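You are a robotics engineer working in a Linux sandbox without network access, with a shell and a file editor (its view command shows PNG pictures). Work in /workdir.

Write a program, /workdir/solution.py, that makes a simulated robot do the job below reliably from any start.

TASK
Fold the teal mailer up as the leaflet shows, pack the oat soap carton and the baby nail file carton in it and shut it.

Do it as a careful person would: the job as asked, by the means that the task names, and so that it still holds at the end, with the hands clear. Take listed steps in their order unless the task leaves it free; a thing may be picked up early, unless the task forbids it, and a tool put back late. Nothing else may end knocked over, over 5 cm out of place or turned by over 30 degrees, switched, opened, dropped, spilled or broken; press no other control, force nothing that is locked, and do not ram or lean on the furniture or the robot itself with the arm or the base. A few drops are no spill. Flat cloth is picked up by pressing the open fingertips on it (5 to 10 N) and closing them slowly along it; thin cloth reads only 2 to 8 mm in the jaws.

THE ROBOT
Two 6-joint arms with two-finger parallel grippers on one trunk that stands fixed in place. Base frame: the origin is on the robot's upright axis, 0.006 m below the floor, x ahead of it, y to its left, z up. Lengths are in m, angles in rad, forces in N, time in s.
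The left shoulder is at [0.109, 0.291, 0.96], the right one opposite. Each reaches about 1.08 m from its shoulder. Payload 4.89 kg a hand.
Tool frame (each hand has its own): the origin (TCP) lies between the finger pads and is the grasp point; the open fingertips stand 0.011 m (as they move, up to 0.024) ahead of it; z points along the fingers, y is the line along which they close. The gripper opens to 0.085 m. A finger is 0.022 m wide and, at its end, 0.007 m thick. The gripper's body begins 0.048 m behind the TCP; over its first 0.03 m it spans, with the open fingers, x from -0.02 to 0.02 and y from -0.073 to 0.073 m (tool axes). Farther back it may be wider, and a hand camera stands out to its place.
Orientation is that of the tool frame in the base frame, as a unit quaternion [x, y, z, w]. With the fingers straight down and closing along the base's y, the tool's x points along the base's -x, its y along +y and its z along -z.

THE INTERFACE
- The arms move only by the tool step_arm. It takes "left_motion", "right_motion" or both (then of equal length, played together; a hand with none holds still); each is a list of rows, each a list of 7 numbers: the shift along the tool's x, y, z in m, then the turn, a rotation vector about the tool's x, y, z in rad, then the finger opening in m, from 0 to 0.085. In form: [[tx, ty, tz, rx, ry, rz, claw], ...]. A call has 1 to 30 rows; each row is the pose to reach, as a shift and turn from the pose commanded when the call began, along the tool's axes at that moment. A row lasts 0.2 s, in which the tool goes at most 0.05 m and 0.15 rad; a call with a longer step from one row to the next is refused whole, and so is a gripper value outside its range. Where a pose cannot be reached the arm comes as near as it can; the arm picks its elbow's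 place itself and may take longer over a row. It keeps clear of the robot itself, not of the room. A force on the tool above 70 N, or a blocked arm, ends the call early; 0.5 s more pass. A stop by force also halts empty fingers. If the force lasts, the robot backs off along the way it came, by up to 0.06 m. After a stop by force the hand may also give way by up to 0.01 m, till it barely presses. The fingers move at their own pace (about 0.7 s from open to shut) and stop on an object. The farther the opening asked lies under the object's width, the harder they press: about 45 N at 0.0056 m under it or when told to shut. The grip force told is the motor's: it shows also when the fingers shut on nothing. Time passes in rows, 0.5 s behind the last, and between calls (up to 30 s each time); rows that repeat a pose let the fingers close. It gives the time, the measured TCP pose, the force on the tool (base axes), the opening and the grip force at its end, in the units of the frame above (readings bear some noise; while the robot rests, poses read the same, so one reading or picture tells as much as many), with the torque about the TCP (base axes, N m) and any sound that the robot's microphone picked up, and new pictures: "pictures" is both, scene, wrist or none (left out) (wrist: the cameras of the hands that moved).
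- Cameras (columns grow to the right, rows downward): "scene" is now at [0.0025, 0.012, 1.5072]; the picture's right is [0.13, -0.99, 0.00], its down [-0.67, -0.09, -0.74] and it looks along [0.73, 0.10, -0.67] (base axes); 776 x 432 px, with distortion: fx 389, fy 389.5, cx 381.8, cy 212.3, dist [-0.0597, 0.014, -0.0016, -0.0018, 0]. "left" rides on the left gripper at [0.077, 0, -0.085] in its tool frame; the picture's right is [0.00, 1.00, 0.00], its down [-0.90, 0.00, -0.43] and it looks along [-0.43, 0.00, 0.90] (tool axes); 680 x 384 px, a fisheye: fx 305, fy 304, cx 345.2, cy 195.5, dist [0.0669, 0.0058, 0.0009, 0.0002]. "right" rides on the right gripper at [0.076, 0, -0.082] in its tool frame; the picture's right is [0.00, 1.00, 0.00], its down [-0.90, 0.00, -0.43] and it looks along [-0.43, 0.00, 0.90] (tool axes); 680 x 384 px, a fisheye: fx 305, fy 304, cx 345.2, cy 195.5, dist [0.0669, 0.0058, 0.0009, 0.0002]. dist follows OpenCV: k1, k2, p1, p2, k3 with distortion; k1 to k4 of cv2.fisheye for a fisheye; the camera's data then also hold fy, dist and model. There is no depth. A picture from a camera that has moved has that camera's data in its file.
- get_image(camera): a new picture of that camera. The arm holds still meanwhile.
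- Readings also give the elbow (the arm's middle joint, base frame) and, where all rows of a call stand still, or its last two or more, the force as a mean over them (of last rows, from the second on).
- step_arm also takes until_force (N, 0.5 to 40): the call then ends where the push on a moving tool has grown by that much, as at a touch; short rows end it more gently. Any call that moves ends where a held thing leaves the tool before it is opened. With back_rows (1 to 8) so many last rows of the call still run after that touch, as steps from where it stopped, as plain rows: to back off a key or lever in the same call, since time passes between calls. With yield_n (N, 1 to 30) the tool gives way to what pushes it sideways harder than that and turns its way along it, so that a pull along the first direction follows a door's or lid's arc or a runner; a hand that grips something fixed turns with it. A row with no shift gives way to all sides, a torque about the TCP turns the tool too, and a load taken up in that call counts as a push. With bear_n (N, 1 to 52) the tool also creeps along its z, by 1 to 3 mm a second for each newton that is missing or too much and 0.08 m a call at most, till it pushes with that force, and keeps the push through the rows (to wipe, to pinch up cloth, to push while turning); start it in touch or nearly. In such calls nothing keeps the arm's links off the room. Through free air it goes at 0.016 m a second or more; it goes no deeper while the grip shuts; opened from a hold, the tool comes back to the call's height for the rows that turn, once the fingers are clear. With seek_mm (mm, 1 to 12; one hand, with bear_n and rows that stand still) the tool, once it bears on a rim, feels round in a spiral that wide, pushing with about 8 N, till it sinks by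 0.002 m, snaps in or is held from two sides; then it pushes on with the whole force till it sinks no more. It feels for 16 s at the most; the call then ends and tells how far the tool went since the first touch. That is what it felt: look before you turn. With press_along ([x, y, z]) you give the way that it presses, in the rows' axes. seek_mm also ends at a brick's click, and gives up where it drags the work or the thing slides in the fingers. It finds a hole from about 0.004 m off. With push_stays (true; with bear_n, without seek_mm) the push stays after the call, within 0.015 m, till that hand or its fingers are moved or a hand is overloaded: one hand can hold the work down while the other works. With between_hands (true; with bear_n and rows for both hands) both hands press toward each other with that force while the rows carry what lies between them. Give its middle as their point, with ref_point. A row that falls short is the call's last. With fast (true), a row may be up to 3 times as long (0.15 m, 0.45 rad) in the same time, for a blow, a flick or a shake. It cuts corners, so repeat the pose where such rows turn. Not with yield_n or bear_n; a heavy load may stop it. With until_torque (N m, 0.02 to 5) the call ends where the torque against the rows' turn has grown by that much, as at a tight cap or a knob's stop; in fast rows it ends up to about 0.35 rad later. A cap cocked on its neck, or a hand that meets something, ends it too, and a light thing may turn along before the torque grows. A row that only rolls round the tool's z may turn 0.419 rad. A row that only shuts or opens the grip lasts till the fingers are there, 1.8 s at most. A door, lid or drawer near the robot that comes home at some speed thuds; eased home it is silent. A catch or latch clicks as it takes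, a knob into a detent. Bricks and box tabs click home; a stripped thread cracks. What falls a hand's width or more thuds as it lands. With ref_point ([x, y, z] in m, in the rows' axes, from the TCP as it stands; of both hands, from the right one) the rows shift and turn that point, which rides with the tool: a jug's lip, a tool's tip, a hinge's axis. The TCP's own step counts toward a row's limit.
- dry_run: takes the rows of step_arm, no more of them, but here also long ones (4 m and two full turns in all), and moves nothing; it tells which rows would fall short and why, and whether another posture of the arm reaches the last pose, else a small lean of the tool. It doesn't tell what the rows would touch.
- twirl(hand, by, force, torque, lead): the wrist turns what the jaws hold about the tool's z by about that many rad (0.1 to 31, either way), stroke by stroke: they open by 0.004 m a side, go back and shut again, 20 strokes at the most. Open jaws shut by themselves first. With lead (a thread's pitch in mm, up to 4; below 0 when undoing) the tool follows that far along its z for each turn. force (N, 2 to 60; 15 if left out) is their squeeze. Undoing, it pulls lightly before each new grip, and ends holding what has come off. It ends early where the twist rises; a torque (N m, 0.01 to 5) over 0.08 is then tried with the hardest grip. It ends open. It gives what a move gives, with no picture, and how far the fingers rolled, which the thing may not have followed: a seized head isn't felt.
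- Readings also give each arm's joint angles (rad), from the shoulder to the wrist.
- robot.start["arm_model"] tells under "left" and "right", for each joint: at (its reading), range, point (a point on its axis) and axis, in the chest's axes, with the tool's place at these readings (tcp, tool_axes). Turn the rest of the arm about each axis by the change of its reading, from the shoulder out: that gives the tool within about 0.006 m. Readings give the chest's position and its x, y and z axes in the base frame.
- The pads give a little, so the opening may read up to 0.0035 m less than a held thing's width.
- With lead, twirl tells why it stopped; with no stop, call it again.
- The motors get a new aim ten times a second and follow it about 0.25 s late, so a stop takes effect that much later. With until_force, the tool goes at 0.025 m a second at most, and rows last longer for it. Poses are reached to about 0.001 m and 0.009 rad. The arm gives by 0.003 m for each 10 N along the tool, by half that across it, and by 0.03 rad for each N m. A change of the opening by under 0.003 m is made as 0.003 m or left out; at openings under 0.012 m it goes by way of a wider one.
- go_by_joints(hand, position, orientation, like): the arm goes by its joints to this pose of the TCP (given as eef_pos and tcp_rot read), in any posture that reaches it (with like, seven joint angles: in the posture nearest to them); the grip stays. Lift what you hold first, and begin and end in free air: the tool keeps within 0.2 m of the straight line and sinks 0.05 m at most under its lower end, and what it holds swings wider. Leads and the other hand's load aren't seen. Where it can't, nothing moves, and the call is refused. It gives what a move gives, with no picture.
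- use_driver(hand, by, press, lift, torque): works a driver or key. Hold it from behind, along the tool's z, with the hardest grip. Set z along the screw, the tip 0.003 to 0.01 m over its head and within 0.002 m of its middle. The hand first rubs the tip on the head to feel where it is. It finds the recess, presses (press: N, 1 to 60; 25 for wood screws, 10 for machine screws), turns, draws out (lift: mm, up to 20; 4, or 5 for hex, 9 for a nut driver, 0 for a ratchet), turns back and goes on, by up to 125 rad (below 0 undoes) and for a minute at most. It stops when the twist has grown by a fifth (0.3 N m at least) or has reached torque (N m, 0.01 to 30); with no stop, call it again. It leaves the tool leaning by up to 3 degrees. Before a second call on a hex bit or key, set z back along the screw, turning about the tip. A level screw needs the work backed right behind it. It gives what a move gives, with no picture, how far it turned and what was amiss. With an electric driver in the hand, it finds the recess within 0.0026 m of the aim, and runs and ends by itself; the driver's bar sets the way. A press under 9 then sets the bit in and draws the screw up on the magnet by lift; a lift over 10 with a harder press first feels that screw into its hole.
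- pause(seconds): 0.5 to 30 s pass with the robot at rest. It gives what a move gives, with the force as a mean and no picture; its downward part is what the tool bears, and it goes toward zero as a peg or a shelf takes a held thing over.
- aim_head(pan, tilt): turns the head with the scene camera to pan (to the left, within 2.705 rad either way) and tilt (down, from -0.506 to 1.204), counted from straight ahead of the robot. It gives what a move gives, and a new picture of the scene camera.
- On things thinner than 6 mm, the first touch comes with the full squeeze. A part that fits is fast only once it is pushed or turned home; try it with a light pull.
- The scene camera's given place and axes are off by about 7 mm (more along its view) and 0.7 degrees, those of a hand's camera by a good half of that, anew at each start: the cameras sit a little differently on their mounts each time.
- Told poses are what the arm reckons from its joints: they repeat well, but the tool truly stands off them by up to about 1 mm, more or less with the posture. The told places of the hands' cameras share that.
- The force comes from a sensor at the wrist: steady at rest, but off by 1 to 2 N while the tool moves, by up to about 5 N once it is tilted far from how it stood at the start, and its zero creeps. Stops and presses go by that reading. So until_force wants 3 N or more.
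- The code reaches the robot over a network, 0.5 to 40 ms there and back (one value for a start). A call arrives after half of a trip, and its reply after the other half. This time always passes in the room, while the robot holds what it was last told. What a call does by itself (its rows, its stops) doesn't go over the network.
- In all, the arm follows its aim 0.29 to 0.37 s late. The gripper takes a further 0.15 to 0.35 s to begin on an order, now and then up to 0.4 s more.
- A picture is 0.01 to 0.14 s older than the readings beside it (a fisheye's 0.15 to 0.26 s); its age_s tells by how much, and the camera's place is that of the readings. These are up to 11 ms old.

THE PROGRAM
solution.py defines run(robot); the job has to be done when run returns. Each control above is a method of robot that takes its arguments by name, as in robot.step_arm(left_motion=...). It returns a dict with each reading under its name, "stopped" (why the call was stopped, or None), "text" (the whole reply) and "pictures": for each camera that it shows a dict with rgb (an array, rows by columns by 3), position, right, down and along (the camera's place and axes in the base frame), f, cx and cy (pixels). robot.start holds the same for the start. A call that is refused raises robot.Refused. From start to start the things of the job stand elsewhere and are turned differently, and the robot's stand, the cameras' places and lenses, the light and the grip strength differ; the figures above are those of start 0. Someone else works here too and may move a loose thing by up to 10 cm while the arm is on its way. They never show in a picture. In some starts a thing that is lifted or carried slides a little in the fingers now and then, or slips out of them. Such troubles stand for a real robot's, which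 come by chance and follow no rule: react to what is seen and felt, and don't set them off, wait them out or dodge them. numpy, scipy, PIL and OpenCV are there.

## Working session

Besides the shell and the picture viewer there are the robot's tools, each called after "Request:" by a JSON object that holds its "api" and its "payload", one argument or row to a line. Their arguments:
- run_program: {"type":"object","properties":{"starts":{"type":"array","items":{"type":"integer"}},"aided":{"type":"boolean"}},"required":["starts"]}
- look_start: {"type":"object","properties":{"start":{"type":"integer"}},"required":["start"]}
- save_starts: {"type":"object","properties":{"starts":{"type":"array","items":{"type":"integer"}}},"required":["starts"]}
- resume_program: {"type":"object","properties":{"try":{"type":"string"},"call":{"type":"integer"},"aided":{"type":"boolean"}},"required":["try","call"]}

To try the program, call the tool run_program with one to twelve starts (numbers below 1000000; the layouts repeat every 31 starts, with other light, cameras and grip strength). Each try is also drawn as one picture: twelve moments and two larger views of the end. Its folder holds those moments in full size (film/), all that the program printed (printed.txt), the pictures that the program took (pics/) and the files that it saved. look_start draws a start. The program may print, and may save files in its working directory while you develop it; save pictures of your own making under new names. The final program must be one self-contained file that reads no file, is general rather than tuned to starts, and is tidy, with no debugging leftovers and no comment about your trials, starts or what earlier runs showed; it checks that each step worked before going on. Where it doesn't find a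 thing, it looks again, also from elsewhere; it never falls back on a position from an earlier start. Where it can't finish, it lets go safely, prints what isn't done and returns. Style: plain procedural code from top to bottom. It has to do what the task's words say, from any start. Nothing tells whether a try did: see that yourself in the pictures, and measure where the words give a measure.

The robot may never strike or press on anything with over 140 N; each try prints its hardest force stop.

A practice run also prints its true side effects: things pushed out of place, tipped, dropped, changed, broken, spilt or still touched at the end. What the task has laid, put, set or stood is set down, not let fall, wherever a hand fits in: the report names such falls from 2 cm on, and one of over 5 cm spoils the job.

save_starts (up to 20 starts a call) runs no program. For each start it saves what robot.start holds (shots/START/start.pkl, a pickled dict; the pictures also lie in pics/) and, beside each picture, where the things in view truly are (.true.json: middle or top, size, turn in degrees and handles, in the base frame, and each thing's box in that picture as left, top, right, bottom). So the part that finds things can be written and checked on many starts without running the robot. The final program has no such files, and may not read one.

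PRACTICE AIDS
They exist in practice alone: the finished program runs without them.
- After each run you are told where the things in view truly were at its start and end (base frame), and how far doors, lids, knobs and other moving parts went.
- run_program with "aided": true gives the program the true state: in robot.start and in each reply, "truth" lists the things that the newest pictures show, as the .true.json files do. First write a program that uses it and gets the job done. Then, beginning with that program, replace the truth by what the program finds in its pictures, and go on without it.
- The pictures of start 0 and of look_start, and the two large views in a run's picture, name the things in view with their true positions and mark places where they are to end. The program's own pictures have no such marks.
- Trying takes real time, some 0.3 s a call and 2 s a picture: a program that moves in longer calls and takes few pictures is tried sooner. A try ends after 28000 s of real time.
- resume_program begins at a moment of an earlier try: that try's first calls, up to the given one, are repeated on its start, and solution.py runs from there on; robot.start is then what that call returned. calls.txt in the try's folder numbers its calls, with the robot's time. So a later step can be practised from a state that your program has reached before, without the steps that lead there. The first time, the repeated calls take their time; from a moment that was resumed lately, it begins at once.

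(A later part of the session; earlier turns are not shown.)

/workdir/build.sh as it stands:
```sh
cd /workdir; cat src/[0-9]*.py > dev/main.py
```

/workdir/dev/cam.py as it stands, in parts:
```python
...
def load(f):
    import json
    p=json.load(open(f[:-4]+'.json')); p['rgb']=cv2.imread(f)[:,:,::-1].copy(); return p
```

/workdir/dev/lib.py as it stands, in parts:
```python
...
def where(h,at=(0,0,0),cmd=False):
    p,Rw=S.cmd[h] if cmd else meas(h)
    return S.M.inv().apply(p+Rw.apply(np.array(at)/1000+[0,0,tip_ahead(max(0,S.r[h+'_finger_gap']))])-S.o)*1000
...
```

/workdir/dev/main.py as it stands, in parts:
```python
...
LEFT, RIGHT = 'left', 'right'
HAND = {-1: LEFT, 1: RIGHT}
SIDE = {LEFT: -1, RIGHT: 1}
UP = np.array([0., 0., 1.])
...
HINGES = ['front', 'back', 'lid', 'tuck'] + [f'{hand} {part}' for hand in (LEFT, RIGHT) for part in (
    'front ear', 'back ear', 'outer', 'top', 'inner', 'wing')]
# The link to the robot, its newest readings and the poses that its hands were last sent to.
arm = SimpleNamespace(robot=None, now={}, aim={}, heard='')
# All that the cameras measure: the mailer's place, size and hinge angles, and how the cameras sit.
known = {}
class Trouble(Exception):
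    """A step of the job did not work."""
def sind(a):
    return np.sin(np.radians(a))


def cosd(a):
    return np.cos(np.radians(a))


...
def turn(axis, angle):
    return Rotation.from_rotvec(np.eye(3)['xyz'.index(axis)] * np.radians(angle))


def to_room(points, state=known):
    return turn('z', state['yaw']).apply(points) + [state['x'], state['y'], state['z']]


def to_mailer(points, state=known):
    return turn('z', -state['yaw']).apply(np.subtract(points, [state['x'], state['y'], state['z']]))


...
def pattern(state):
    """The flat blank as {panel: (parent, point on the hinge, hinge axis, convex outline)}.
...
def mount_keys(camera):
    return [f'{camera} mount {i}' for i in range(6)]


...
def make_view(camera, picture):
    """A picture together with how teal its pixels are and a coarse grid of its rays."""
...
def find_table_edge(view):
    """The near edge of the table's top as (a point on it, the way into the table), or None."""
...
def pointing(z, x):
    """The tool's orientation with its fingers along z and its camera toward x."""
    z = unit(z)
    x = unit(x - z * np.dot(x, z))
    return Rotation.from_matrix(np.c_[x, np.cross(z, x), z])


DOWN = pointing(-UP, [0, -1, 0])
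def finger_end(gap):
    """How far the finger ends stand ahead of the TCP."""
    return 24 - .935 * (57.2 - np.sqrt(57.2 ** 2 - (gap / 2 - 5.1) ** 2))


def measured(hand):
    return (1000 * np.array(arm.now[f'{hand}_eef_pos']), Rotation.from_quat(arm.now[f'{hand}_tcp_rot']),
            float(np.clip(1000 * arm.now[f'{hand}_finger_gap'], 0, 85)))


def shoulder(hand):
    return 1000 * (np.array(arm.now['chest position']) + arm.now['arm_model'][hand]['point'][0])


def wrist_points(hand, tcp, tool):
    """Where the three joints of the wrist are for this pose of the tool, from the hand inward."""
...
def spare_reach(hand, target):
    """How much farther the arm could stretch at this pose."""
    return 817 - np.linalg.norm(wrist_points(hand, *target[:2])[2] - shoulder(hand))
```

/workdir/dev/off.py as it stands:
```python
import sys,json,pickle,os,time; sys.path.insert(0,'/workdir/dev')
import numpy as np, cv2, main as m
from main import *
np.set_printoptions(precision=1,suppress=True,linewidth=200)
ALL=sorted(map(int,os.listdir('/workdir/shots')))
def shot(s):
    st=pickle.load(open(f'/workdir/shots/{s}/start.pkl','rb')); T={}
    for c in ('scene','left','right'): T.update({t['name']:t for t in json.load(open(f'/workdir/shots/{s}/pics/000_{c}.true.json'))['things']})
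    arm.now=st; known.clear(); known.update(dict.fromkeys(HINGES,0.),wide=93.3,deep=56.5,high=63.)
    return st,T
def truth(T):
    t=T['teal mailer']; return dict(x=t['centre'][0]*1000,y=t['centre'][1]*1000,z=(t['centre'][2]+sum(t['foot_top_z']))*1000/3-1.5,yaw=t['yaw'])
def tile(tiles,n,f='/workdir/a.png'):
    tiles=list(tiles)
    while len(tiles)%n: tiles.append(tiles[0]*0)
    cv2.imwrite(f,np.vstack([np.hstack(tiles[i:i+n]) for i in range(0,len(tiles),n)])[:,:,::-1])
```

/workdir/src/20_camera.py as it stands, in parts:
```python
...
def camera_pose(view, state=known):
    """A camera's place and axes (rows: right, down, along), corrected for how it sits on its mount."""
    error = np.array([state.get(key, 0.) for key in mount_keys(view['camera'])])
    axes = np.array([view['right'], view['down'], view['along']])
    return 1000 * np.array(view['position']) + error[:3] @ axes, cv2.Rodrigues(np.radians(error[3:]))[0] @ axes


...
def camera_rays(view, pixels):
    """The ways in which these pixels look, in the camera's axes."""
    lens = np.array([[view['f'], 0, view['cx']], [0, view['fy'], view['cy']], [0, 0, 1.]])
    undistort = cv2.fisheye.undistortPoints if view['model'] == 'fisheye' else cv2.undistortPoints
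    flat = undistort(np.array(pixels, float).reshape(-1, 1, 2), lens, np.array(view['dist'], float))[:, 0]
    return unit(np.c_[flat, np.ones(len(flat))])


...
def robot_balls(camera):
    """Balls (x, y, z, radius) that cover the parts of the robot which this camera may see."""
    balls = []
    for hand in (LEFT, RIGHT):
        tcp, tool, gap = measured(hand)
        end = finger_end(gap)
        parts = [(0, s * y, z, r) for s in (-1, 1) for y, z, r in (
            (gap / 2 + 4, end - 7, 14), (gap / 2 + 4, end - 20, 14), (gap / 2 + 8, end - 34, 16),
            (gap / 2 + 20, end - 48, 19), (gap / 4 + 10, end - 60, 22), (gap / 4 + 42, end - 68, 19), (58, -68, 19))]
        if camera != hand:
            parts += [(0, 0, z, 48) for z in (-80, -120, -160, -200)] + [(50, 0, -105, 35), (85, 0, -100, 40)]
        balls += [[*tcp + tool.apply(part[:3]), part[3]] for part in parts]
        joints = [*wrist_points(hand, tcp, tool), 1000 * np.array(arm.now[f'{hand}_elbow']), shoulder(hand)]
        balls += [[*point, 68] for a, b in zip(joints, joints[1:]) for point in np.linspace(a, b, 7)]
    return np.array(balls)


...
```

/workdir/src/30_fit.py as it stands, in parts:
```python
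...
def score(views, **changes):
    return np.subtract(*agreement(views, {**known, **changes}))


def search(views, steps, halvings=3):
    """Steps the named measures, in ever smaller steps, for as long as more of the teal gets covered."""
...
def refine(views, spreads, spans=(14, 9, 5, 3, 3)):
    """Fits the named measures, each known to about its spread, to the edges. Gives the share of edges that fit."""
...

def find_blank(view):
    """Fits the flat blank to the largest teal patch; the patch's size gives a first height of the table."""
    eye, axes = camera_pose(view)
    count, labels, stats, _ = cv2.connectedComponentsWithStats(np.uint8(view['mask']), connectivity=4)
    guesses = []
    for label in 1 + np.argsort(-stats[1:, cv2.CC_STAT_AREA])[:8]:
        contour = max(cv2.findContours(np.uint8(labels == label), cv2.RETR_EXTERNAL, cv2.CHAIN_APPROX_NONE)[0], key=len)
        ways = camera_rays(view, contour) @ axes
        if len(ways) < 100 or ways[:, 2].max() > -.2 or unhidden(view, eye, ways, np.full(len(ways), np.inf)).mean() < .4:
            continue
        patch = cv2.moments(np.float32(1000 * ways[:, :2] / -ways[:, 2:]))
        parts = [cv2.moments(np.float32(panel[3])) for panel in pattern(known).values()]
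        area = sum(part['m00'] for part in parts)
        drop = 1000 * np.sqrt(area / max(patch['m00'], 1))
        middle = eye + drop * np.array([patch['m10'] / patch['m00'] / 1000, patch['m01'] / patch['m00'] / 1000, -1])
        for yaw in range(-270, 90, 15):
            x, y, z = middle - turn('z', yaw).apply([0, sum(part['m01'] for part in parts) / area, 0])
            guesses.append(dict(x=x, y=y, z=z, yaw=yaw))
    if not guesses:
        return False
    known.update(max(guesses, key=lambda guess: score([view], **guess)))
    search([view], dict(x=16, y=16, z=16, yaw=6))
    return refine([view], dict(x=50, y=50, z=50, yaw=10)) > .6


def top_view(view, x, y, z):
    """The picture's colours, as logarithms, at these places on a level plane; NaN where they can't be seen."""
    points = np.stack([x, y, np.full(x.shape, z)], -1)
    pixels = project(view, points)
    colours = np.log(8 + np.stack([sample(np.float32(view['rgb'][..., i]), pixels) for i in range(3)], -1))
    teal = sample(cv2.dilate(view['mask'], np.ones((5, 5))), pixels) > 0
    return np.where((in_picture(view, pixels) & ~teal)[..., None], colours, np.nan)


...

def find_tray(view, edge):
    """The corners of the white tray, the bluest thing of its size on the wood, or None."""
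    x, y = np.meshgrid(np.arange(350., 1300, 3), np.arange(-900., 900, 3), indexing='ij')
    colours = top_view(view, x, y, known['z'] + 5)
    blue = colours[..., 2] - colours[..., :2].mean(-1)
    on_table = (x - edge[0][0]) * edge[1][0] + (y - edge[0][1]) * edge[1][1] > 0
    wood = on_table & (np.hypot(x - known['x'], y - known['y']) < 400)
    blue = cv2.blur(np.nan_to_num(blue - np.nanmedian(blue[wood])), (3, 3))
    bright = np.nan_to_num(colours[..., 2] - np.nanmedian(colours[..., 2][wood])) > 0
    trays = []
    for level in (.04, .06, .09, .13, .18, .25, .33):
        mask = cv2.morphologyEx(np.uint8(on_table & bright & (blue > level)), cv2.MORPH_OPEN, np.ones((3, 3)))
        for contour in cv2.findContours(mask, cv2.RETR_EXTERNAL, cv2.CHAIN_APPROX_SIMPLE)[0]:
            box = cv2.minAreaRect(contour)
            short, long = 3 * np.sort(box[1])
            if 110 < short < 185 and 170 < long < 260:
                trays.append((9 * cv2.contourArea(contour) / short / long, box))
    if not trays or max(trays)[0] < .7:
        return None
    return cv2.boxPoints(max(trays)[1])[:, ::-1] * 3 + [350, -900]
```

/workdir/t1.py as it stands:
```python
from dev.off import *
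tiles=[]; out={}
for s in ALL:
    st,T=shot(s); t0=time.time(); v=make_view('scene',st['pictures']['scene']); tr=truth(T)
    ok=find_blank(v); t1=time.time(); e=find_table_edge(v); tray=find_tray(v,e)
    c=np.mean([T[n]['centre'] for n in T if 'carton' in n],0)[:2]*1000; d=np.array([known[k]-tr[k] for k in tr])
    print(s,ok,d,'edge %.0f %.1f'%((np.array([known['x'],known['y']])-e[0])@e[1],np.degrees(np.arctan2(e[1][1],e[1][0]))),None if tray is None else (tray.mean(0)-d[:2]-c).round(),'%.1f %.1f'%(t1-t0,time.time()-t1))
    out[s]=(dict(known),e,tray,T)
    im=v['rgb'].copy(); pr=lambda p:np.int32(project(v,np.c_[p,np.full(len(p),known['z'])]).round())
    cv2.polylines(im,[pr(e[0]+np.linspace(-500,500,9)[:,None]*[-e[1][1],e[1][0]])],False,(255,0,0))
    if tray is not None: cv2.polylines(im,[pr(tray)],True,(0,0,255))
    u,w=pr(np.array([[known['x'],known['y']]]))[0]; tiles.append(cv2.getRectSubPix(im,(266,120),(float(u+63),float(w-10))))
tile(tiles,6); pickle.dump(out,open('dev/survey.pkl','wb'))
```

View /workdir/a.png

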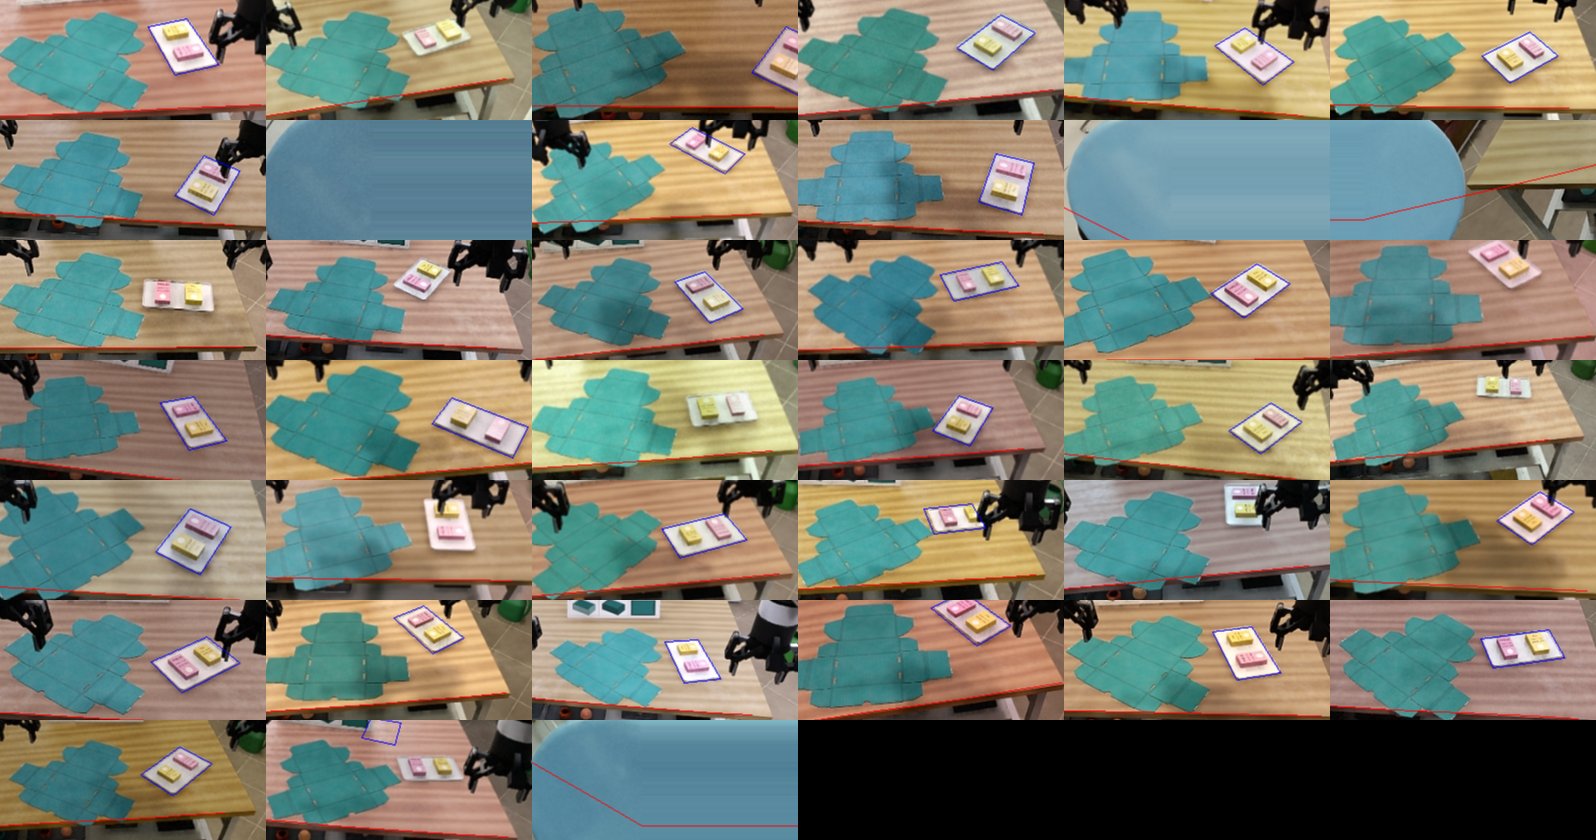

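```bash
cd /workdir && python3 - <<'EOF'
s=open('src/30_fit.py').read()
a=s.index('def find_blank'); b=s.index('def top_view')
s=s[:a]+'''def find_blank(view):
    """Fits the flat blank to the teal patches, largest first; a patch's size gives a first height of the table."""
    eye, axes = camera_pose(view)
    parts = [cv2.moments(np.float32(panel[3])) for panel in pattern(known).values()]
    area, moment = (sum(part[key] for part in parts) for key in ('m00', 'm01'))
    contours = cv2.findContours(np.uint8(view['mask']), cv2.RETR_EXTERNAL, cv2.CHAIN_APPROX_NONE)[0]
    for contour in sorted(contours, key=cv2.contourArea, reverse=True)[:8]:
        ways = camera_rays(view, contour) @ axes
        if cv2.contourArea(contour) < 2000 or ways[:, 2].max() > -.2:
            continue
        patch = cv2.moments(np.float32(ways[:, :2] / -ways[:, 2:]))
        middle = eye + np.sqrt(area / patch['m00'] ** 3) * np.array([patch['m10'], patch['m01'], -patch['m00']])
        guesses = [dict(zip('xyz', middle - turn('z', yaw).apply([0, moment / area, 0])), yaw=yaw)
                   for yaw in range(-270, 90, 15)]
        known.update(max(guesses, key=lambda guess: score([view], **guess)))
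        search([view], dict(x=16, y=16, z=16, yaw=6))
        if score([view]) > 200 and refine([view], dict(x=50, y=50, z=50, yaw=10)) > .7:
            return True
    return False


'''+s[b:]
s=s[:s.index('def find_tray')]+'''def find_tray(view, edge):
    """The corners of the white tray, an oblong that is bluer than the wood all round it, or None."""
    x, y = np.meshgrid(np.arange(350., 1300, 4), np.arange(-900., 900, 4), indexing='ij')
    colours = top_view(view, x, y, known['z'] + 5)
    blue = colours[..., 2] - colours[..., :2].mean(-1)
    inward = (x - edge[0][0]) * edge[1][0] + (y - edge[0][1]) * edge[1][1]
    wood = (inward > 0) & (np.hypot(x - known['x'], y - known['y']) < 400)
    light = colours[..., 2] > np.nanmedian(colours[..., 2][wood]) - .3
    blue = np.float32(np.where(light & (inward > 0), np.clip(blue - np.nanmedian(blue[wood]), -.05, .3), 0))
    i, j = 4 * np.mgrid[-40:41, -40:41]
    trays = []
    for angle in range(0, 180, 5):
        u, v = i * cosd(angle) + j * sind(angle), j * cosd(angle) - i * sind(angle)
        steps = []
        for out, along, half in ((u - 105, v, 70), (-u - 105, v, 70), (v - 70, u, 105), (-v - 70, u, 105)):
            inner, outer = ((abs(out + offset) < 9) & (abs(along) < half) for offset in (12, -15))
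            steps.append(cv2.filter2D(blue, -1, inner / inner.sum() - outer / outer.sum()))
        contrast = (np.min(steps, 0) * np.mean(np.maximum(steps, 0), 0)) * (inward > 60) * (inward < 520)
        best = np.unravel_index(contrast.argmax(), x.shape)
        trays.append((contrast[best], (x[best], y[best]), angle))
    contrast, middle, angle = max(trays)
    return cv2.boxPoints((middle, (215, 145), angle)) if contrast > .04 ** 2 else None


'''
open('src/30_fit.py','w').write(s)
s=open('src/20_camera.py').read()
s=s.replace('''        joints = [*wrist_points(hand, tcp, tool), 1000 * np.array(arm.now[f'{hand}_elbow']), shoulder(hand)]
''','''        joints = [*wrist_points(hand, tcp, tool), 1000 * np.array(arm.now[f'{hand}_elbow'])]
        joints += [point + 1.3 * (joints[1] - joints[2]) for point in (joints[3], shoulder(hand))]
''')
open('src/20_camera.py','w').write(s)
EOF
sh build.sh; python3 t1.py | cut -c1-80 | awk '{printf "%s | ", $0} NR%2==0{print ""}'
cat > t2.py <<'EOF'
from dev.off import *
out=pickle.load(open('dev/survey.pkl','rb')); shot(0)
def P(p,Rm): Rw=turn('z',known['yaw'])*Rm; return to_room(p)-Rw.apply([0,0,22]),Rw
D=DOWN; DX=lambda s:pointing(-UP,[s,0,0])
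K=[(RIGHT,[45,-30,100],turn('z',35)*turn('x',30)*D),(RIGHT,[38,-120,30],turn('y',20)*D),(RIGHT,[50,0,90],turn('y',15)*DX(1)),(RIGHT,[95,0,90],DX(1)),(RIGHT,[90,0,120],D),(RIGHT,[90,0,30],D),
(LEFT,[-82,186,25],D),(LEFT,[0,27,80],turn('x',-4)*D),(LEFT,[-35,0,90],turn('y',-10)*DX(-1)),(LEFT,[-90,0,120],D)]
pts=np.array([[*p,0] for v in pattern(known).values() for p in v[3]]+[[250,y,0] for y in (-25,0,25)])
for s in range(31):
    k,e,tray,T=out[s]; known.update(k); hd=np.degrees(np.arctan2(e[1][1],e[1][0])); res=[]
    for dist in (95,145):
        best=[]
        for t in range(-300,301,10):
            for dy in (-8,-4,0,4,8):
                known['x'],known['y']=e[0]+e[1]*dist+t*np.array([-e[1][1],e[1][0]]); known['yaw']=hd-90+dy
                if max(cv2.pointPolygonTest(tray,tuple(map(float,q[:2])),True) for q in to_room(pts))>-15: continue
                r=[spare_reach(h,P(p,Rm)) for h,p,Rm in K]; best.append((round(min(r)),int(np.argmin(r)),t,dy,round(known['x']),round(known['y'])))
        res.append(max(best))
    print(s,hd.round(),round(k['yaw']-hd+90),res)
EOF
python3 t2.py
```

```text
0 True [-1.6  4.5 22.  -1. ] edge 162 11.0 [3. 9.] 0.5 1.3 | 1 True [  6.4  -1.5 -11.2  -0.3] edge 136 -15.0 [-6. -4.] 0.7 1.3 | 
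2 True [ -1.3   5.4 -12.9   0.3] edge 120 -3.5 [ 8. -3.] 0.7 1.2 | 3 True [  0.2   0.  -17.7   0.3] edge 140 10.5 [ 5. -1.] 0.5 1.3 | 
4 True [-11.7  -7.4  -0.2  -1.1] edge 122 5.0 [-1. -4.] 0.5 1.2 | 5 True [ -3.  -10.6   1.   -0.3] edge 140 14.5 [10. -2.] 0.5 1.2 | 
6 True [ -3.5 -15.9 -11.    0.3] edge 104 -10.5 [ 4. -4.] 0.6 1.3 | 7 True [-12.5  12.1 -23.   -0.3] edge 158 1.5 [-3. -5.] 0.4 1.3 | 
8 True [-1.  -5.4  1.6 -0.7] edge 124 9.5 [ 2. -3.] 0.6 1.3 | 9 True [-2.6 -3.1 11.5  0.7] edge 130 -0.5 [13. -3.] 0.5 1.2 | 
10 True [ -2.2   2.6 -14.3   0.8] edge 150 10.0 [ 5. -4.] 0.6 1.3 | 11 True [ 5.6 -7.2  3.3  0.4] edge 154 -14.0 [11. -2.] 0.5 1.2 | 
12 True [-0.   6.1 23.2 -0.7] edge 148 -14.5 [-3.  2.] 0.3 1.3 | 13 True [-6.  -9.1 -4.7  0.2] edge 126 10.0 [11. -1.] 0.5 1.3 | 
14 True [-5.3  2.9  0.3  0.6] edge 176 7.0 [ 9. -3.] 0.6 1.2 | 15 True [-2.6 -1.5  4.7 -0.5] edge 144 6.5 [ 3. -2.] 0.4 1.3 | 
16 True [ 4.6 -3.5 18.8  0.1] edge 178 14.0 [ 2. -3.] 0.3 1.3 | 17 True [-7.6 -8.8  2.4 -0.1] edge 142 2.0 [ 2. -3.] 0.3 1.3 | 
18 True [-14.9   3.3   8.   -0.4] edge 154 8.0 [ 0. -2.] 0.5 1.3 | 19 True [-4.3  7.4 19.4  0. ] edge 168 11.5 [10.  2.] 0.5 1.3 | 
20 True [-6.7 11.4 10.4 -0.6] edge 128 -9.5 [-3.  1.] 0.5 1.3 | 21 True [ 2.3 11.1  5.  -0.4] edge 134 0.0 [3. 0.] 0.7 1.3 | 
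22 True [ -5.4 -20.   26.2   0. ] edge 132 -11.5 [5. 3.] 0.5 1.2 | 23 True [ 0.7  0.6  8.  -0.1] edge 114 -1.0 [2. 0.] 0.6 1.3 | 
24 True [-0.5  2.7 -0.5 -0.2] edge 136 -4.5 [5. 1.] 0.5 1.2 | 25 True [10.5 -4.4 -0.   0.2] edge 104 5.5 [7. 1.] 0.4 1.3 | 
26 True [-0.3 12.7  6.5  0.3] edge 160 8.0 [-0.  1.] 0.5 1.2 | 27 True [-2.9  3.2  7.4  0.7] edge 152 14.5 [-131. -342.] 0.5 1.2 | 
28 True [ 0.6 -1.3  7.9  0.1] edge 124 5.0 [-0. 15.] 0.3 1.2 | 29 True [-0.4  3.5 10.6 -0.6] edge 114 0.5 [-2. -1.] 0.5 1.3 | 
30 True [-14.2  16.   -4.1   0.5] edge 172 14.5 [10.  0.] 0.3 1.3 | 110 True [ -2.6  -0.7 -11.4   0.1] edge 142 2.5 [1. 1.] 0.7 1.3 | 
124 True [ 9.3 -5.4  4.4 -0.5] edge 162 11.5 [8. 2.] 0.6 1.2 | 141 True [ 4.8  6.3 18.6 -0.1] edge 142 2.5 [5. 1.] 0.3 1.3 | 
155 True [ 1.  -6.2  3.3  0.1] edge 160 12.0 [8. 4.] 0.5 1.3 | 1007 True [ -0.1   8.2 -17.   -0.4] edge 142 6.5 [ 0. -3.] 0.4 1.2 | 
2018 True [-1.1  0.3 12.9  0.9] edge 142 11.5 [14.  3.] 0.6 1.2 | 50030 True [ 0.3  3.6 18.5  0.9] edge 152 14.5 [10.  2.] 0.5 1.3 | 
777777 True [ 7.  -7.3 10.8  0.1] edge 156 8.5 [7. 4.] 0.7 1.2 | 0 11.0 -32 [(31, 4, -60, -8, 721, 233), (-36, 4, -10, -8, 761, 291)]
1 -15.0 -30 [(-9, 6, 300, 8, 772, 141), (-59, 6, 290, 8, 818, 118)]
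2 -4.0 29 [(118, 6, -20, 8, 671, 161), (69, 6, -10, 8, 721, 168)]
3 10.0 -30 [(82, 6, -60, -4, 714, 164), (33, 6, -40, -8, 759, 193)]
4 5.0 7 [(118, 4, -90, 0, 625, 216), (82, 4, -80, -8, 674, 230)]
5 15.0 37 [(114, 4, -80, -8, 582, 256), (51, 4, -40, -8, 621, 307)]
6 -10.0 -14 [(54, 6, 130, 8, 728, 203), (4, 6, 130, 8, 777, 193)]
7 2.0 5 [(173, 6, 0, 8, 620, 123), (128, 4, 20, 8, 669, 145)]
8 10.0 34 [(147, 4, -120, -4, 638, 154), (89, 4, -100, 0, 684, 181)]
9 -0.0 6 [(143, 6, -40, 8, 645, 137), (96, 6, -30, 8, 695, 147)]
10 10.0 14 [(33, 4, -70, -8, 732, 232), (-20, 4, -50, -8, 778, 261)]
11 -14.0 7 [(46, 6, 280, 8, 725, 177), (-4, 6, 280, 8, 774, 165)]
12 -15.0 -19 [(27, 6, 200, 8, 740, 170), (-23, 6, 200, 8, 788, 157)]
13 10.0 -10 [(46, 4, -40, 4, 678, 244), (15, 4, -40, -4, 728, 253)]
14 7.0 -28 [(140, 6, -20, 8, 664, 108), (94, 4, -10, 8, 712, 124)]
15 6.0 -37 [(187, 6, -110, 4, 603, 116), (124, 4, -40, -8, 645, 191)]
16 14.0 25 [(122, 4, -50, -8, 609, 214), (74, 4, -40, -8, 655, 236)]
17 2.0 -4 [(153, 4, 60, 8, 639, 129), (107, 4, 70, 8, 689, 140)]
18 8.0 18 [(95, 4, -120, -8, 638, 241), (43, 4, -100, -8, 685, 268)]
19 12.0 -32 [(135, 4, -30, -8, 645, 158), (82, 4, -10, -8, 690, 188)]
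20 -10.0 -18 [(124, 6, 130, 8, 653, 174), (75, 6, 160, 8, 707, 195)]
21 0.0 12 [(83, 6, 60, 4, 705, 170), (41, 6, 50, 8, 755, 160)]
22 -12.0 30 [(30, 6, 100, 8, 748, 202), (-20, 6, 100, 8, 797, 192)]
23 -1.0 19 [(91, 6, 40, 8, 701, 153), (43, 6, 50, 8, 752, 162)]
24 -4.0 38 [(153, 6, 100, 8, 631, 155), (106, 6, 120, 8, 683, 171)]
25 6.0 19 [(161, 4, 0, 0, 627, 148), (120, 4, -10, 4, 677, 143)]
26 8.0 39 [(78, 6, 40, 0, 719, 158), (30, 4, 50, 0, 767, 175)]
27 15.0 27 [(46, 6, -160, 8, 774, 83), (0, 4, -160, 8, 822, 96)]
28 5.0 -29 [(89, 6, -60, 8, 714, 130), (33, 4, -10, 0, 759, 185)]
29 0.0 23 [(152, 4, -70, 8, 637, 133), (101, 4, -50, 8, 687, 154)]
30 15.0 -31 [(-10, 4, -60, -8, 655, 365), (-74, 4, -20, -8, 694, 416)]
```

```bash
cd /workdir && df -h . | tail -1
cat >> src/40_motion.py <<'EOF'
def pose(point, tool, gap=0, at=(0, 0, 0), state=known):
    """The target that puts a spot on the hand (at, from between the finger ends) on a point of the mailer's frame."""
    tool = turn('z', state['yaw']) * tool
    return to_room(point, state) - tool.apply(at + UP * finger_end(gap)), tool, gap


def shifted(hand, by, gap=None):
    tcp, tool, old_gap = arm.aim[hand]
    return tcp + turn('z', known['yaw']).apply(by), tool, old_gap if gap is None else gap


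def where(hand, at=(0, 0, 0)):
    tcp, tool, gap = measured(hand)
    return to_mailer(tcp + tool.apply(at + UP * finger_end(gap)))


def force(hand):
    return turn('z', -known['yaw']).apply(arm.now.get(f'{hand}_mean force', arm.now[f'{hand}_force']))


def between(a, b, share):
    """A target on the way from a to b; the finger ends go straight."""
    tool = a[1] * Rotation.from_rotvec((a[1].inv() * b[1]).as_rotvec() * share)
    start, end = (target[0] + target[1].apply(24 * UP) for target in (a, b))
    return start + (end - start) * share - tool.apply(24 * UP), tool, b[2]


def rows_through(stops, step):
    """Cuts the way through the stops, each {hand: target}, into rows of at most step."""
    rows, last = [], arm.aim
    for stop in stops:
        count = max(max(np.linalg.norm(target[0] - last[hand][0]) / step, (last[hand][1].inv() * target[1]).magnitude() / .14)
                    for hand, target in stop.items())
        rows += [{hand: between(last[hand], target, share) for hand, target in stop.items()}
                 for share in np.linspace(0, 1, int(count) + 2)[1:]]
        last = stop
    return rows


def move_hands(paths, step=42, wait=0, carrying=False, **options):
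    """Takes the hands through their lists of targets, then rests for wait rows. Gives why it stopped, or None."""
    stops = [{hand: path[min(i, len(path) - 1)] for hand, path in paths.items()}
             for i in range(max(map(len, paths.values())) + wait)]
    for _ in range(12):
        stops = rows_through(stops, step)
        motions = {f'{hand}_motion': [] for hand in paths}
        for row in stops[:30]:
            for hand, (tcp, tool, gap) in row.items():
                back = arm.aim[hand][1].inv()
                motions[f'{hand}_motion'].append(
                    np.r_[back.apply(tcp - arm.aim[hand][0]) / 1000, (back * tool).as_rotvec(), gap / 1000].tolist())
        arm.now = arm.robot.step_arm(**motions, **options)
        text, stopped = arm.now['text'], arm.now['stopped']
        arm.heard += ' '.join(re.findall('heard:.*', text))
        row = re.search(r'stopped in row (\d+)', text)
        done = min(int(row[1]) if row else 30, len(stops))
        for hand, target in stops[done - 1].items():
            strayed = stopped or 'bear_n' in options or f'{hand} hand out of reach' in text
            arm.aim[hand] = (*measured(hand)[:2], target[2]) if strayed else target
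        # Card that merely springs off a finger is told as a held thing leaving it.
        if stopped and (carrying or 'left the tool' not in text):
            return text
        stops = stops[max(0, done - 2) if stopped else done:]
        if not stops:
            return None
    return arm.now['text']


def move(hand, *targets, **options):
    stopped = move_hands({hand: targets}, **options)
    if stopped and 'until_force' not in options and not options.get('carrying'):
        raise Trouble(f'the {hand} hand was stopped on its way')
    return stopped


def travel(paths):
    """Moves through free air, lets the hands come to rest and takes up any drift of their aim."""
    if move_hands(paths, wait=2):
        raise Trouble('a hand was stopped on its way')
    for hand in paths:
        drift = np.linalg.norm(measured(hand)[0] - arm.aim[hand][0])
        arm.aim[hand] = (*between(arm.aim[hand], measured(hand), 1 if drift > 2.5 else .4)[:2], arm.aim[hand][2])


def touch_down(paths, push=4):
    if not move_hands(paths, step=5, until_force=push):
        raise Trouble('the fingers felt nothing under them')


def hold_down(hand, spot, tool, gap, push):
    """Presses the mailer's floor on the table with spread finger ends, and keeps pressing."""
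    travel({hand: [pose([*spot, 110], tool, gap), pose([*spot, 18], tool, gap)]})
    touch_down({hand: [pose([*spot, -8], tool, gap)]})
    down = arm.aim[hand][1].inv().apply(-UP).tolist()
    move(hand, arm.aim[hand], wait=7, bear_n=push, push_stays=True, press_along=down)
    if force(hand)[2] < push / 2:
        raise Trouble(f'the {hand} hand does not bear on the mailer')


def rest_pose(hand):
    """Beside the mailer, with all of it in the hand camera's view."""
    return pose([SIDE[hand] * 200, -80, 180], turn('z', SIDE[hand] * 15) * turn('y', SIDE[hand] * 30) * DOWN, 84)


def withdraw(*hands):
    """Lifts the hands straight off their work and takes them to their rest poses."""
    for hand in hands:
        if where(hand)[2] < 100:
            travel({hand: [shifted(hand, UP * (45 - min(25, where(hand)[2])))]})
    travel({hand: [shifted(hand, UP * max(0, 120 - where(hand)[2])), rest_pose(hand)] for hand in hands})


def take_views(*cameras):
    return [make_view(camera, arm.robot.get_image(camera=camera)['pictures'][camera]) for camera in cameras]


EOF
sed -i "s/arm.now\['chest position'\]) + arm.now\['arm_model'\]/arm.now['chest position']) + arm.model/; " src/40_motion.py
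sed -i "s/arm = SimpleNamespace(robot=None, now={}, aim={}, heard='')/arm = SimpleNamespace(robot=None, model=None, now={}, aim={}, heard='')/" src/10_model.py
sed -i "s/arm.now=st;/arm.now=st; arm.model=st['arm_model'];/" dev/off.py
cat > src/50_place.py <<'EOF'
# ---------------------------------------------------------------- laying the blank ready

def begin(robot):
    arm.robot, arm.now, arm.model = robot, robot.start, robot.start['arm_model']
    arm.aim = {hand: measured(hand) for hand in (LEFT, RIGHT)}
    known.clear()
    known.update(dict.fromkeys(HINGES, 0.), wide=93.3, deep=56.5, high=63.)


def survey():
    """With the arms out of the way, finds the blank, the table's near edge and the tray."""
    height = max(arm.robot.start[f'{hand}_eef_pos'][2] for hand in (LEFT, RIGHT)) * 1000
    travel({hand: [(np.array([450, s * 560, height]), turn('z', -90) * DOWN, 84)] for s, hand in HAND.items()})
    pan, tilt = arm.now['head pan, tilt']
    for more_pan, more_tilt in ((0, 0), (-.3, .1), (.3, .1), (-.7, 0), (.7, 0), (0, -.2)):
        if more_pan or more_tilt:
            arm.robot.aim_head(pan=pan + more_pan, tilt=min(1.2, tilt + more_tilt))
        view, = take_views('scene')
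        if find_blank(view):
            known['edge'] = find_table_edge(view)
            known['tray'] = find_tray(view, known['edge']) if known['edge'] else None
            if known['tray'] is not None:
                return view
    raise Trouble('the flat mailer, the table edge and the tray were not all found')


def tray_clearance(outline, state):
    return -max(cv2.pointPolygonTest(known['tray'], point[:2].tolist(), True) for point in to_room(outline, state))


def along_edge(sideways, inward, skew=0):
    """A place for the mailer: so far to the left of where it is, so far in from the table's edge, and square to it."""
    point, way = known['edge']
    here = np.array([known['x'], known['y']])
    x, y = here + way * (inward - (here - point) @ way) + sideways * np.array([-way[1], way[0]])
    return dict(x=x, y=y, z=known['z'], yaw=np.degrees(np.arctan2(way[1], way[0])) - 90 + skew)


def best_place(outline, work, inwards):
    """The nearest place, clear of the tray, where the hands reach these (hand, point, tool) of the work to come."""
    places = []
    for sideways in range(-220, 201, 10):
        for inward in inwards:
            for skew in (-8, -4, 0, 4, 8):
                place = along_edge(sideways, inward, skew)
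                spare = min(spare_reach(hand, pose(point, tool, state=place)) for hand, point, tool in work)
                places.append((min(spare, 90) - abs(sideways) / 10 - abs(skew) + inward / 5, place))
    for _, place in sorted(places, key=lambda entry: -entry[0]):
        if tray_clearance(outline, place) > 15:
            return place
    raise Trouble('there is no room for the mailer beside the tray')


def places_between(*stops):
    places = []
    for a, b in zip(stops, stops[1:]):
        count = int(max(np.hypot(b['x'] - a['x'], b['y'] - a['y']) / 12, abs(b['yaw'] - a['yaw']) / 4))
        places += [{key: a[key] + (b[key] - a[key]) * share for key in ('x', 'y', 'z', 'yaw')}
                   for share in np.linspace(0, 1, count + 2)[1:]]
    return places


def lay_blank_ready():
    """Slides the blank to where both arms reach it, with its front wall standing out over the table's edge."""
    w, d, h = known['wide'], known['deep'], known['high']
    outline = [[*point, 0] for panel in pattern(known).values() for point in panel[3]]
    outline += [[w + 2 * h + 30, y, 0] for y in (-25, 0, 25)]
    work = [(LEFT, [-w - 20, 2 * d + h + 10, 50], turn('y', -4) * DOWN), (LEFT, [-20, 18, 110], DOWN),
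            (RIGHT, [w, 0, 100], DOWN)]
    fingers = {hand: ([s * (w + 22), 0], turn('y', s * 20) * DOWN) for s, hand in HAND.items()}
    view = survey()
    for _ in range(3):
        goal = best_place(outline, work, [d + 38])
        if np.hypot(goal['x'] - known['x'], goal['y'] - known['y']) < 7 and abs(goal['yaw'] - known['yaw']) < 3:
            return view
        ways = [places_between(known, goal)]
        for sideways in (0, 40, 80, 120):
            stop = along_edge(sideways, d + 45)
            ways.append(places_between(known, dict(stop, yaw=known['yaw']), dict(stop, yaw=goal['yaw']), goal))
        way = max(ways, key=lambda way: min(12, *(tray_clearance(outline, place) for place in way[len(way) // 8:])))
        travel({hand: [pose([*spot, z], tool) for z in (170, 55)] for hand, (spot, tool) in fingers.items()})
        touch_down({hand: [pose([*spot, -50], tool)] for hand, (spot, tool) in fingers.items()})
        move_hands({hand: [arm.aim[hand]] for hand in fingers}, wait=5, bear_n=14)
        move_hands({hand: [pose(where(hand), tool, state=place) for place in way]
                    for hand, (_, tool) in fingers.items()}, bear_n=14)
        travel({hand: [shifted(hand, 150 * UP)] for hand in fingers})
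        view = survey()
        off = np.array([goal['x'] - known['x'], goal['y'] - known['y']])
        if abs(off @ known['edge'][1]) < 9 and np.linalg.norm(off) < 15 and abs(goal['yaw'] - known['yaw']) < 4:
            return view
    raise Trouble('the blank did not slide to where it can be folded')


def measure_blank(scene):
    """Looks at the blank from several sides, which tells its place and size and how the cameras sit."""
    views = []
    for point, heading, lean in (((130, -20, 190), 0, 8), ((150, 70, 170), 90, 8), ((170, -40, 110), 45, 15), None * 0 if False else ((200, -80, 180), 15, 30)):
        travel({hand: [pose(np.multiply(point, [s, 1, 1]), turn('y', s * lean) * turn('z', s * heading) * DOWN, 84)]
                for s, hand in HAND.items()})
        views += take_views(LEFT, RIGHT)
    search(views[:2], dict(x=8, y=8, z=8, yaw=2))
    spreads = dict(x=30, y=30, z=30, yaw=5)
    for camera in (LEFT, RIGHT, 'scene'):
        spreads.update(zip(mount_keys(camera), (8, 8, 20, .8, .8, .8) if camera == 'scene' else (4, 4, 4, .5, .5, .5)))
    refine(views + [scene], spreads, (20, 14, 9, 5))
    if refine(views + [scene], dict(spreads, wide=3, deep=2, high=2), (5, 3, 3)) < .7:
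        raise Trouble('the blank does not look as it should from near by')
    known['edge'] = find_table_edge(scene) or known['edge']
    tray = find_tray(scene, known['edge'])
    known['tray'] = known['tray'] if tray is None else tray


EOF
sed -i 's/None \* 0 if False else //' src/50_place.py
cat > dev/wrap.py <<'EOF'
"""dev wrapper: logs every call against the truth, stores views, checkpoints between stages"""
import sys,pickle,re,time,os,traceback; sys.path.insert(0,'/workdir/dev')
import numpy as np, cv2, main as m
from main import arm, known
np.set_printoptions(precision=1,suppress=True,linewidth=200)
def log(*a):
    with open('log.txt','a') as f: print(re.sub(r'\[ +','[',re.sub(' +',' ',' '.join(map(str,a)))),file=f)
def key(n):
    n=n.replace('teal mailer ','').replace('wall top','top').replace(' wall','').replace('lid wing','wing').replace(' flap','')
    return n
def ab(k): return ''.join(w[0] for w in k.split()) if ' ' in k else k
class Proxy:
    def __init__(s,robot): s.r=robot; s.start=robot.start; s.Refused=robot.Refused; s.n=0; s.T={}; s.seen={}; s.note(robot.start); s.lastM=None
    def note(s,r):
        s.new=[t for t in (r.get('truth') or []) if isinstance(t,dict)]
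        s.T.update({t['name']:t for t in s.new})
    def changes(s):
        o=[]
        for t in s.new:
            if 'now' in t and abs(t['now']-s.seen.get(t['name'],0))>=2: s.seen[t['name']]=t['now']; o.append(f"{ab(key(t['name']))}={t['now']:.0f}")
            if t['name']=='teal mailer' and 'x' in known:
                e=np.r_[m.to_mailer(np.array(t['centre'])*1000)-[0,0,1.5],(t['yaw']-known['yaw']+180)%360-180,t['tilt']]
                if s.lastM is None or abs(e-s.lastM).max()>.7: s.lastM=e; o.append(f'M{e}')
        return ' '.join(o)
    def step_arm(s,**k):
        hands=[h for h in ('left','right') if h+'_motion' in k]
        r=s.r.step_arm(**k,**({'pictures':DEBUG[0]} if DEBUG[0] else {})); s.n+=1; s.note(r); arm.now=r
        f=sys._getframe(1)
        while f.f_code.co_name in ('move','move_hands','travel','touch_down'): f=f.f_back
        ex=[re.sub(r'; the commanded.*|approached as far as the arm can','',l)[:170] for l in r['text'].split('\n') if (l.split(':')[0] not in r or l.startswith('stopped') or 'hear' in l) and 'as much as was asked' not in l and not l.startswith('pic')]
        log(s.n,f"{f.f_code.co_name}:{f.f_lineno}",*[f"{h[0]}{m.where(h)} F{m.force(h)} g{r[h+'_finger_gap']*1000:.1f}" for h in hands if 'x' in known],'STOP' if r['stopped'] else '',*ex,s.changes())
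        return r
    def get_image(s,camera):
        r=s.r.get_image(camera=camera); s.n+=1; s.note(r); p=r['pictures'][camera]
        pickle.dump(dict(camera=camera,pic=dict(p,rgb=cv2.imencode('.png',p['rgb'])[1]),now={k:v for k,v in arm.now.items() if k!='pictures'},truth=s.new,known=dict(known),model=arm.model),open(f'v{s.n:03d}.pkl','wb'))
        c=s.changes()
        if c: log(s.n,'see',c)
        return r
    def __getattr__(s,name):
        def f(**k): s.n+=1; log(s.n,name,k if name!='dry_run' else ''); return getattr(s.r,name)(**k)
        return f
DEBUG=[None]
def play(robot,stages,resume=None):
    px=Proxy(robot); t0=time.time()
    if resume:
        px.n,k,arm.aim,arm.model,st=pickle.load(open(f'/workdir/runs/{resume[0]}/s{resume[1]:03d}.pkl','rb')); known.clear(); known.update(k); arm.robot=px; px.start=st; arm.now={**st,**robot.start}
    else: m.begin(px)
    if hasattr(m,'track') and not hasattr(m,'track0'):
        m.track0=m.track
        def track(*a,**k):
            q=m.track0(*a,**k); px=arm.robot; px.lastM=None; T={key(n):t['now'] for n,t in px.T.items() if 'now' in t}; px.new=[t for t in px.T.values() if t['name']=='teal mailer']
            log(px.n,'TRACK',q and round(q,2),px.changes(),*[f"{ab(h)} {known[h]:.0f}/{T.get(h,np.nan):.0f}" for h in m.HINGES if abs(known[h]-T.get(h,0))>4]); return q
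        m.track=track
    for name,f in stages:
        pickle.dump((px.n,dict(known),arm.aim,arm.model,{k:v for k,v in {**px.start,**arm.now}.items() if k!='pictures'}),open(f's{px.n:03d}.pkl','wb'))
        log(f'== {name} @{px.n} t={arm.now["time_s"]:.0f} real={time.time()-t0:.0f}')
        try: f()
        except Exception as e:
            log('FAILED',name,repr(e) if isinstance(e,m.Trouble) else traceback.format_exc()[-900:]); m.take_views('scene','left','right'); return
    pickle.dump((px.n,dict(known),arm.aim,arm.model,{k:v for k,v in {**px.start,**arm.now}.items() if k!='pictures'}),open(f's{px.n:03d}.pkl','wb'))
    log(f'== END @{px.n} t={arm.now["time_s"]:.0f} real={time.time()-t0:.0f}')
EOF
cat > solution.py <<'EOF'
import sys; sys.path.insert(0,'/workdir/dev')
from wrap import *
from main import *
def extra():
    log({k:round(known[k],2) for k in known if k not in HINGES+['edge','tray']})
    c=to_mailer([*known['tray'].mean(0),known['z']]); b=to_mailer(shoulder(RIGHT))-c; az=np.degrees(np.arctan2(b[0],-b[1]))
    for a,z in ((az,170),(az+50,120)):
        travel({RIGHT:[pose(c+turn('z',a).apply([0,-40,z]),turn('z',az)*turn('x',12)*turn('z',a-az)*DOWN,84)]}); take_views(RIGHT)
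def run(robot):
    play(robot,[('place',lambda:measure_blank(lay_blank_ready())),('extra',extra)])
EOF
sh build.sh; python3 -c "import solution"
```

```text
/dev/vda        252G  1.9G   80G   3% /
```

Request:
{"api": "run_program", "payload": {
  "starts": [30],
  "aided": true
}}

```text
start 30: the program ran to its end; ended at 28 s after 19 calls; force stops 0; side effects: none; picture: runs/035_start30/film.png
truly, at the start (base frame, m): teal mailer middle [0.729, 0.426, 0.733], turned -107.0 degrees; oat soap carton middle [0.897, 0.058, 0.746], turned 140.0 degrees; teal mailer inside top [0.733, 0.425, 0.735], turned -107.0 degrees; baby nail file carton middle [0.827, 0.117, 0.744], turned 140.0 degrees; teal mailer right front ear middle [0.612, 0.343, 0.733], turned to -0.0 degrees (shut 90.0, open 0.0); teal mailer front wall middle [0.645, 0.453, 0.733], turned to -0.0 degrees (shut 90.0, open 0.0); teal mailer right outer wall middle [0.692, 0.307, 0.733], turned to 0.0 degrees (shut 90.0, open 0.0); teal mailer right wall top middle [0.681, 0.274, 0.733], turned to -0.0 degrees (shut 90.0, open 0.0); teal mailer right inner wall middle [0.671, 0.241, 0.733], turned to -0.0 degrees (shut 90.0, open 0.0); teal mailer left front ear middle [0.68, 0.562, 0.733], turned to -0.0 degrees (shut 90.0, open 0.0); gift tray middle [0.862, 0.087, 0.736], turned 140.0 degrees
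truly, at the end (base frame, m): teal mailer middle [0.729, 0.426, 0.733], turned -107.0 degrees; oat soap carton middle [0.897, 0.058, 0.746], turned 140.0 degrees; teal mailer inside top [0.733, 0.425, 0.735], turned -107.0 degrees; baby nail file carton middle [0.827, 0.117, 0.744], turned 140.0 degrees; teal mailer right wall top middle [0.681, 0.274, 0.733], turned to -0.7 degrees (shut 90.0, open 0.0); teal mailer right inner wall middle [0.671, 0.241, 0.733], turned to 0.7 degrees (shut 90.0, open 0.0); teal mailer right outer wall middle [0.692, 0.307, 0.733], turned to 0.0 degrees (shut 90.0, open 0.0); teal mailer right front ear middle [0.612, 0.342, 0.733], turned to 0.0 degrees (shut 90.0, open 0.0); teal mailer right back ear middle [0.777, 0.291, 0.733], turned to 0.0 degrees (shut 90.0, open 0.0); teal mailer front wall middle [0.645, 0.453, 0.733], turned to -0.0 degrees (shut 90.0, open 0.0); teal mailer back wall middle [0.813, 0.4, 0.733], turned to 0.0 degrees (shut 90.0, open 0.0); teal mailer right lid wing middle [0.864, 0.274, 0.733], turned to 0.0 degrees (shut 90.0, open 0.0); teal mailer lid middle [0.895, 0.374, 0.733], turned to -0.0 degrees (shut 90.0, open 0.0); gift tray middle [0.862, 0.087, 0.736], turned 140.0 degrees; teal mailer left front ear middle [0.68, 0.562, 0.733], turned to 0.0 degrees (shut 90.0, open 0.0); teal mailer left outer wall middle [0.766, 0.546, 0.733], turned to 0.0 degrees (shut 90.0, open 0.0)
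truly, parts that move: teal mailer right front ear turns from 90 (shut) to 0 (open) degrees: -0 at the start, -0 to -0 on the way, 0 at the end; teal mailer front wall turns from 90 (shut) to 0 (open) degrees: -0 at the start, -0 to -0 on the way, -0 at the end; teal mailer right outer wall turns from 90 (shut) to 0 (open) degrees: 0 at the start, 0 to 0 on the way, 0 at the end; teal mailer right wall top turns from 90 (shut) to 0 (open) degrees: -0 at the start, -0.7 to 0.1 on the way, -0.7 at the end; teal mailer right inner wall turns from 90 (shut) to 0 (open) degrees: -0 at the start, -0 to 0.7 on the way, 0.7 at the end; teal mailer left front ear turns from 90 (shut) to 0 (open) degrees: -0 at the start, -0 to -0 on the way, 0 at the end; teal mailer right back ear turns from 90 (shut) to 0 (open) degrees: 0 at the start, 0 to 0 on the way, 0 at the end; teal mailer left outer wall turns from 90 (shut) to 0 (open) degrees: 0 at the start, 0 to 0 on the way, 0 at the end
```

```bash
cd /workdir && cat $(ls -d runs/*|tail -1)/log.txt | cut -c1-900
```

```text
== place @0 t=0 real=0
1 survey:549 
3 aim_head {'pan': 0.019000000000000017, 'tilt': 0.844}
4 see M[442.5 816.2 -13. 163. 0. ]
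5 aim_head {'pan': 0.619, 'tilt': 0.844}
6 see M[375.5 789.9 -54.8 163. 0. ]
7 aim_head {'pan': -0.38099999999999995, 'tilt': 0.744}
8 see M[-194.1 470.6 -116.4 163. 0. ]
9 aim_head {'pan': 1.019, 'tilt': 0.744}
10 see M[-694.3 2252.2 1481. -77. 0. ]
11 lay_blank_ready:617 l[-125.4 -8.2 81.1] F[-0.7 1.2 -0.3] g0.0 r[141.7 27. 35. ] F[-0.8 0.4 -0.6] g0.0 M[4.9 15.4 6.7 -0.8 0. ]
12 lay_blank_ready:618 l[-122.3 -5.9 43.8] F[-0.4 0.7 0. ] g0.0 r[133.5 19.4 11.4] F[-0.4 0.6 0.3] g0.0 STOP 
13 lay_blank_ready:619 l[-111.4 -5.9 12.2] F[-0.7 0.9 0.1] g0.0 r[132.3 20. 10.2] F[5.5 -1.4 11.1] g0.0 M[3.9 15.2 6.7 -0.8 0. ]
14 lay_blank_ready:620 l[-10. -84.3 11.2] F[-4. 2.1 5.9] g0.0 r[193.2 31.6 10.4] F[-14.8 -2.4 26.3] g0.0 M[4.9 15.4 6.7 -0.8 0. ]
15 lay_blank_ready:622 l[-9. -83.6 158.4] F[-0.3 0.7 0.5] g0.0 r[197. 32.3 142.8] F[0. 0.8 -0.3] g0.0 
16 survey:549 l[169. -63.3 203. ] F[-0.6 -0.3 1.1] g84.3 r[165.3 -13.6 187.8] F[4.1 3.1 -1.6] g84.0 STOP stopped in row 7 (left hand): the arm was blocked (hand on the other arm) 
FAILED place Trouble('a hand was stopped on its way')
```

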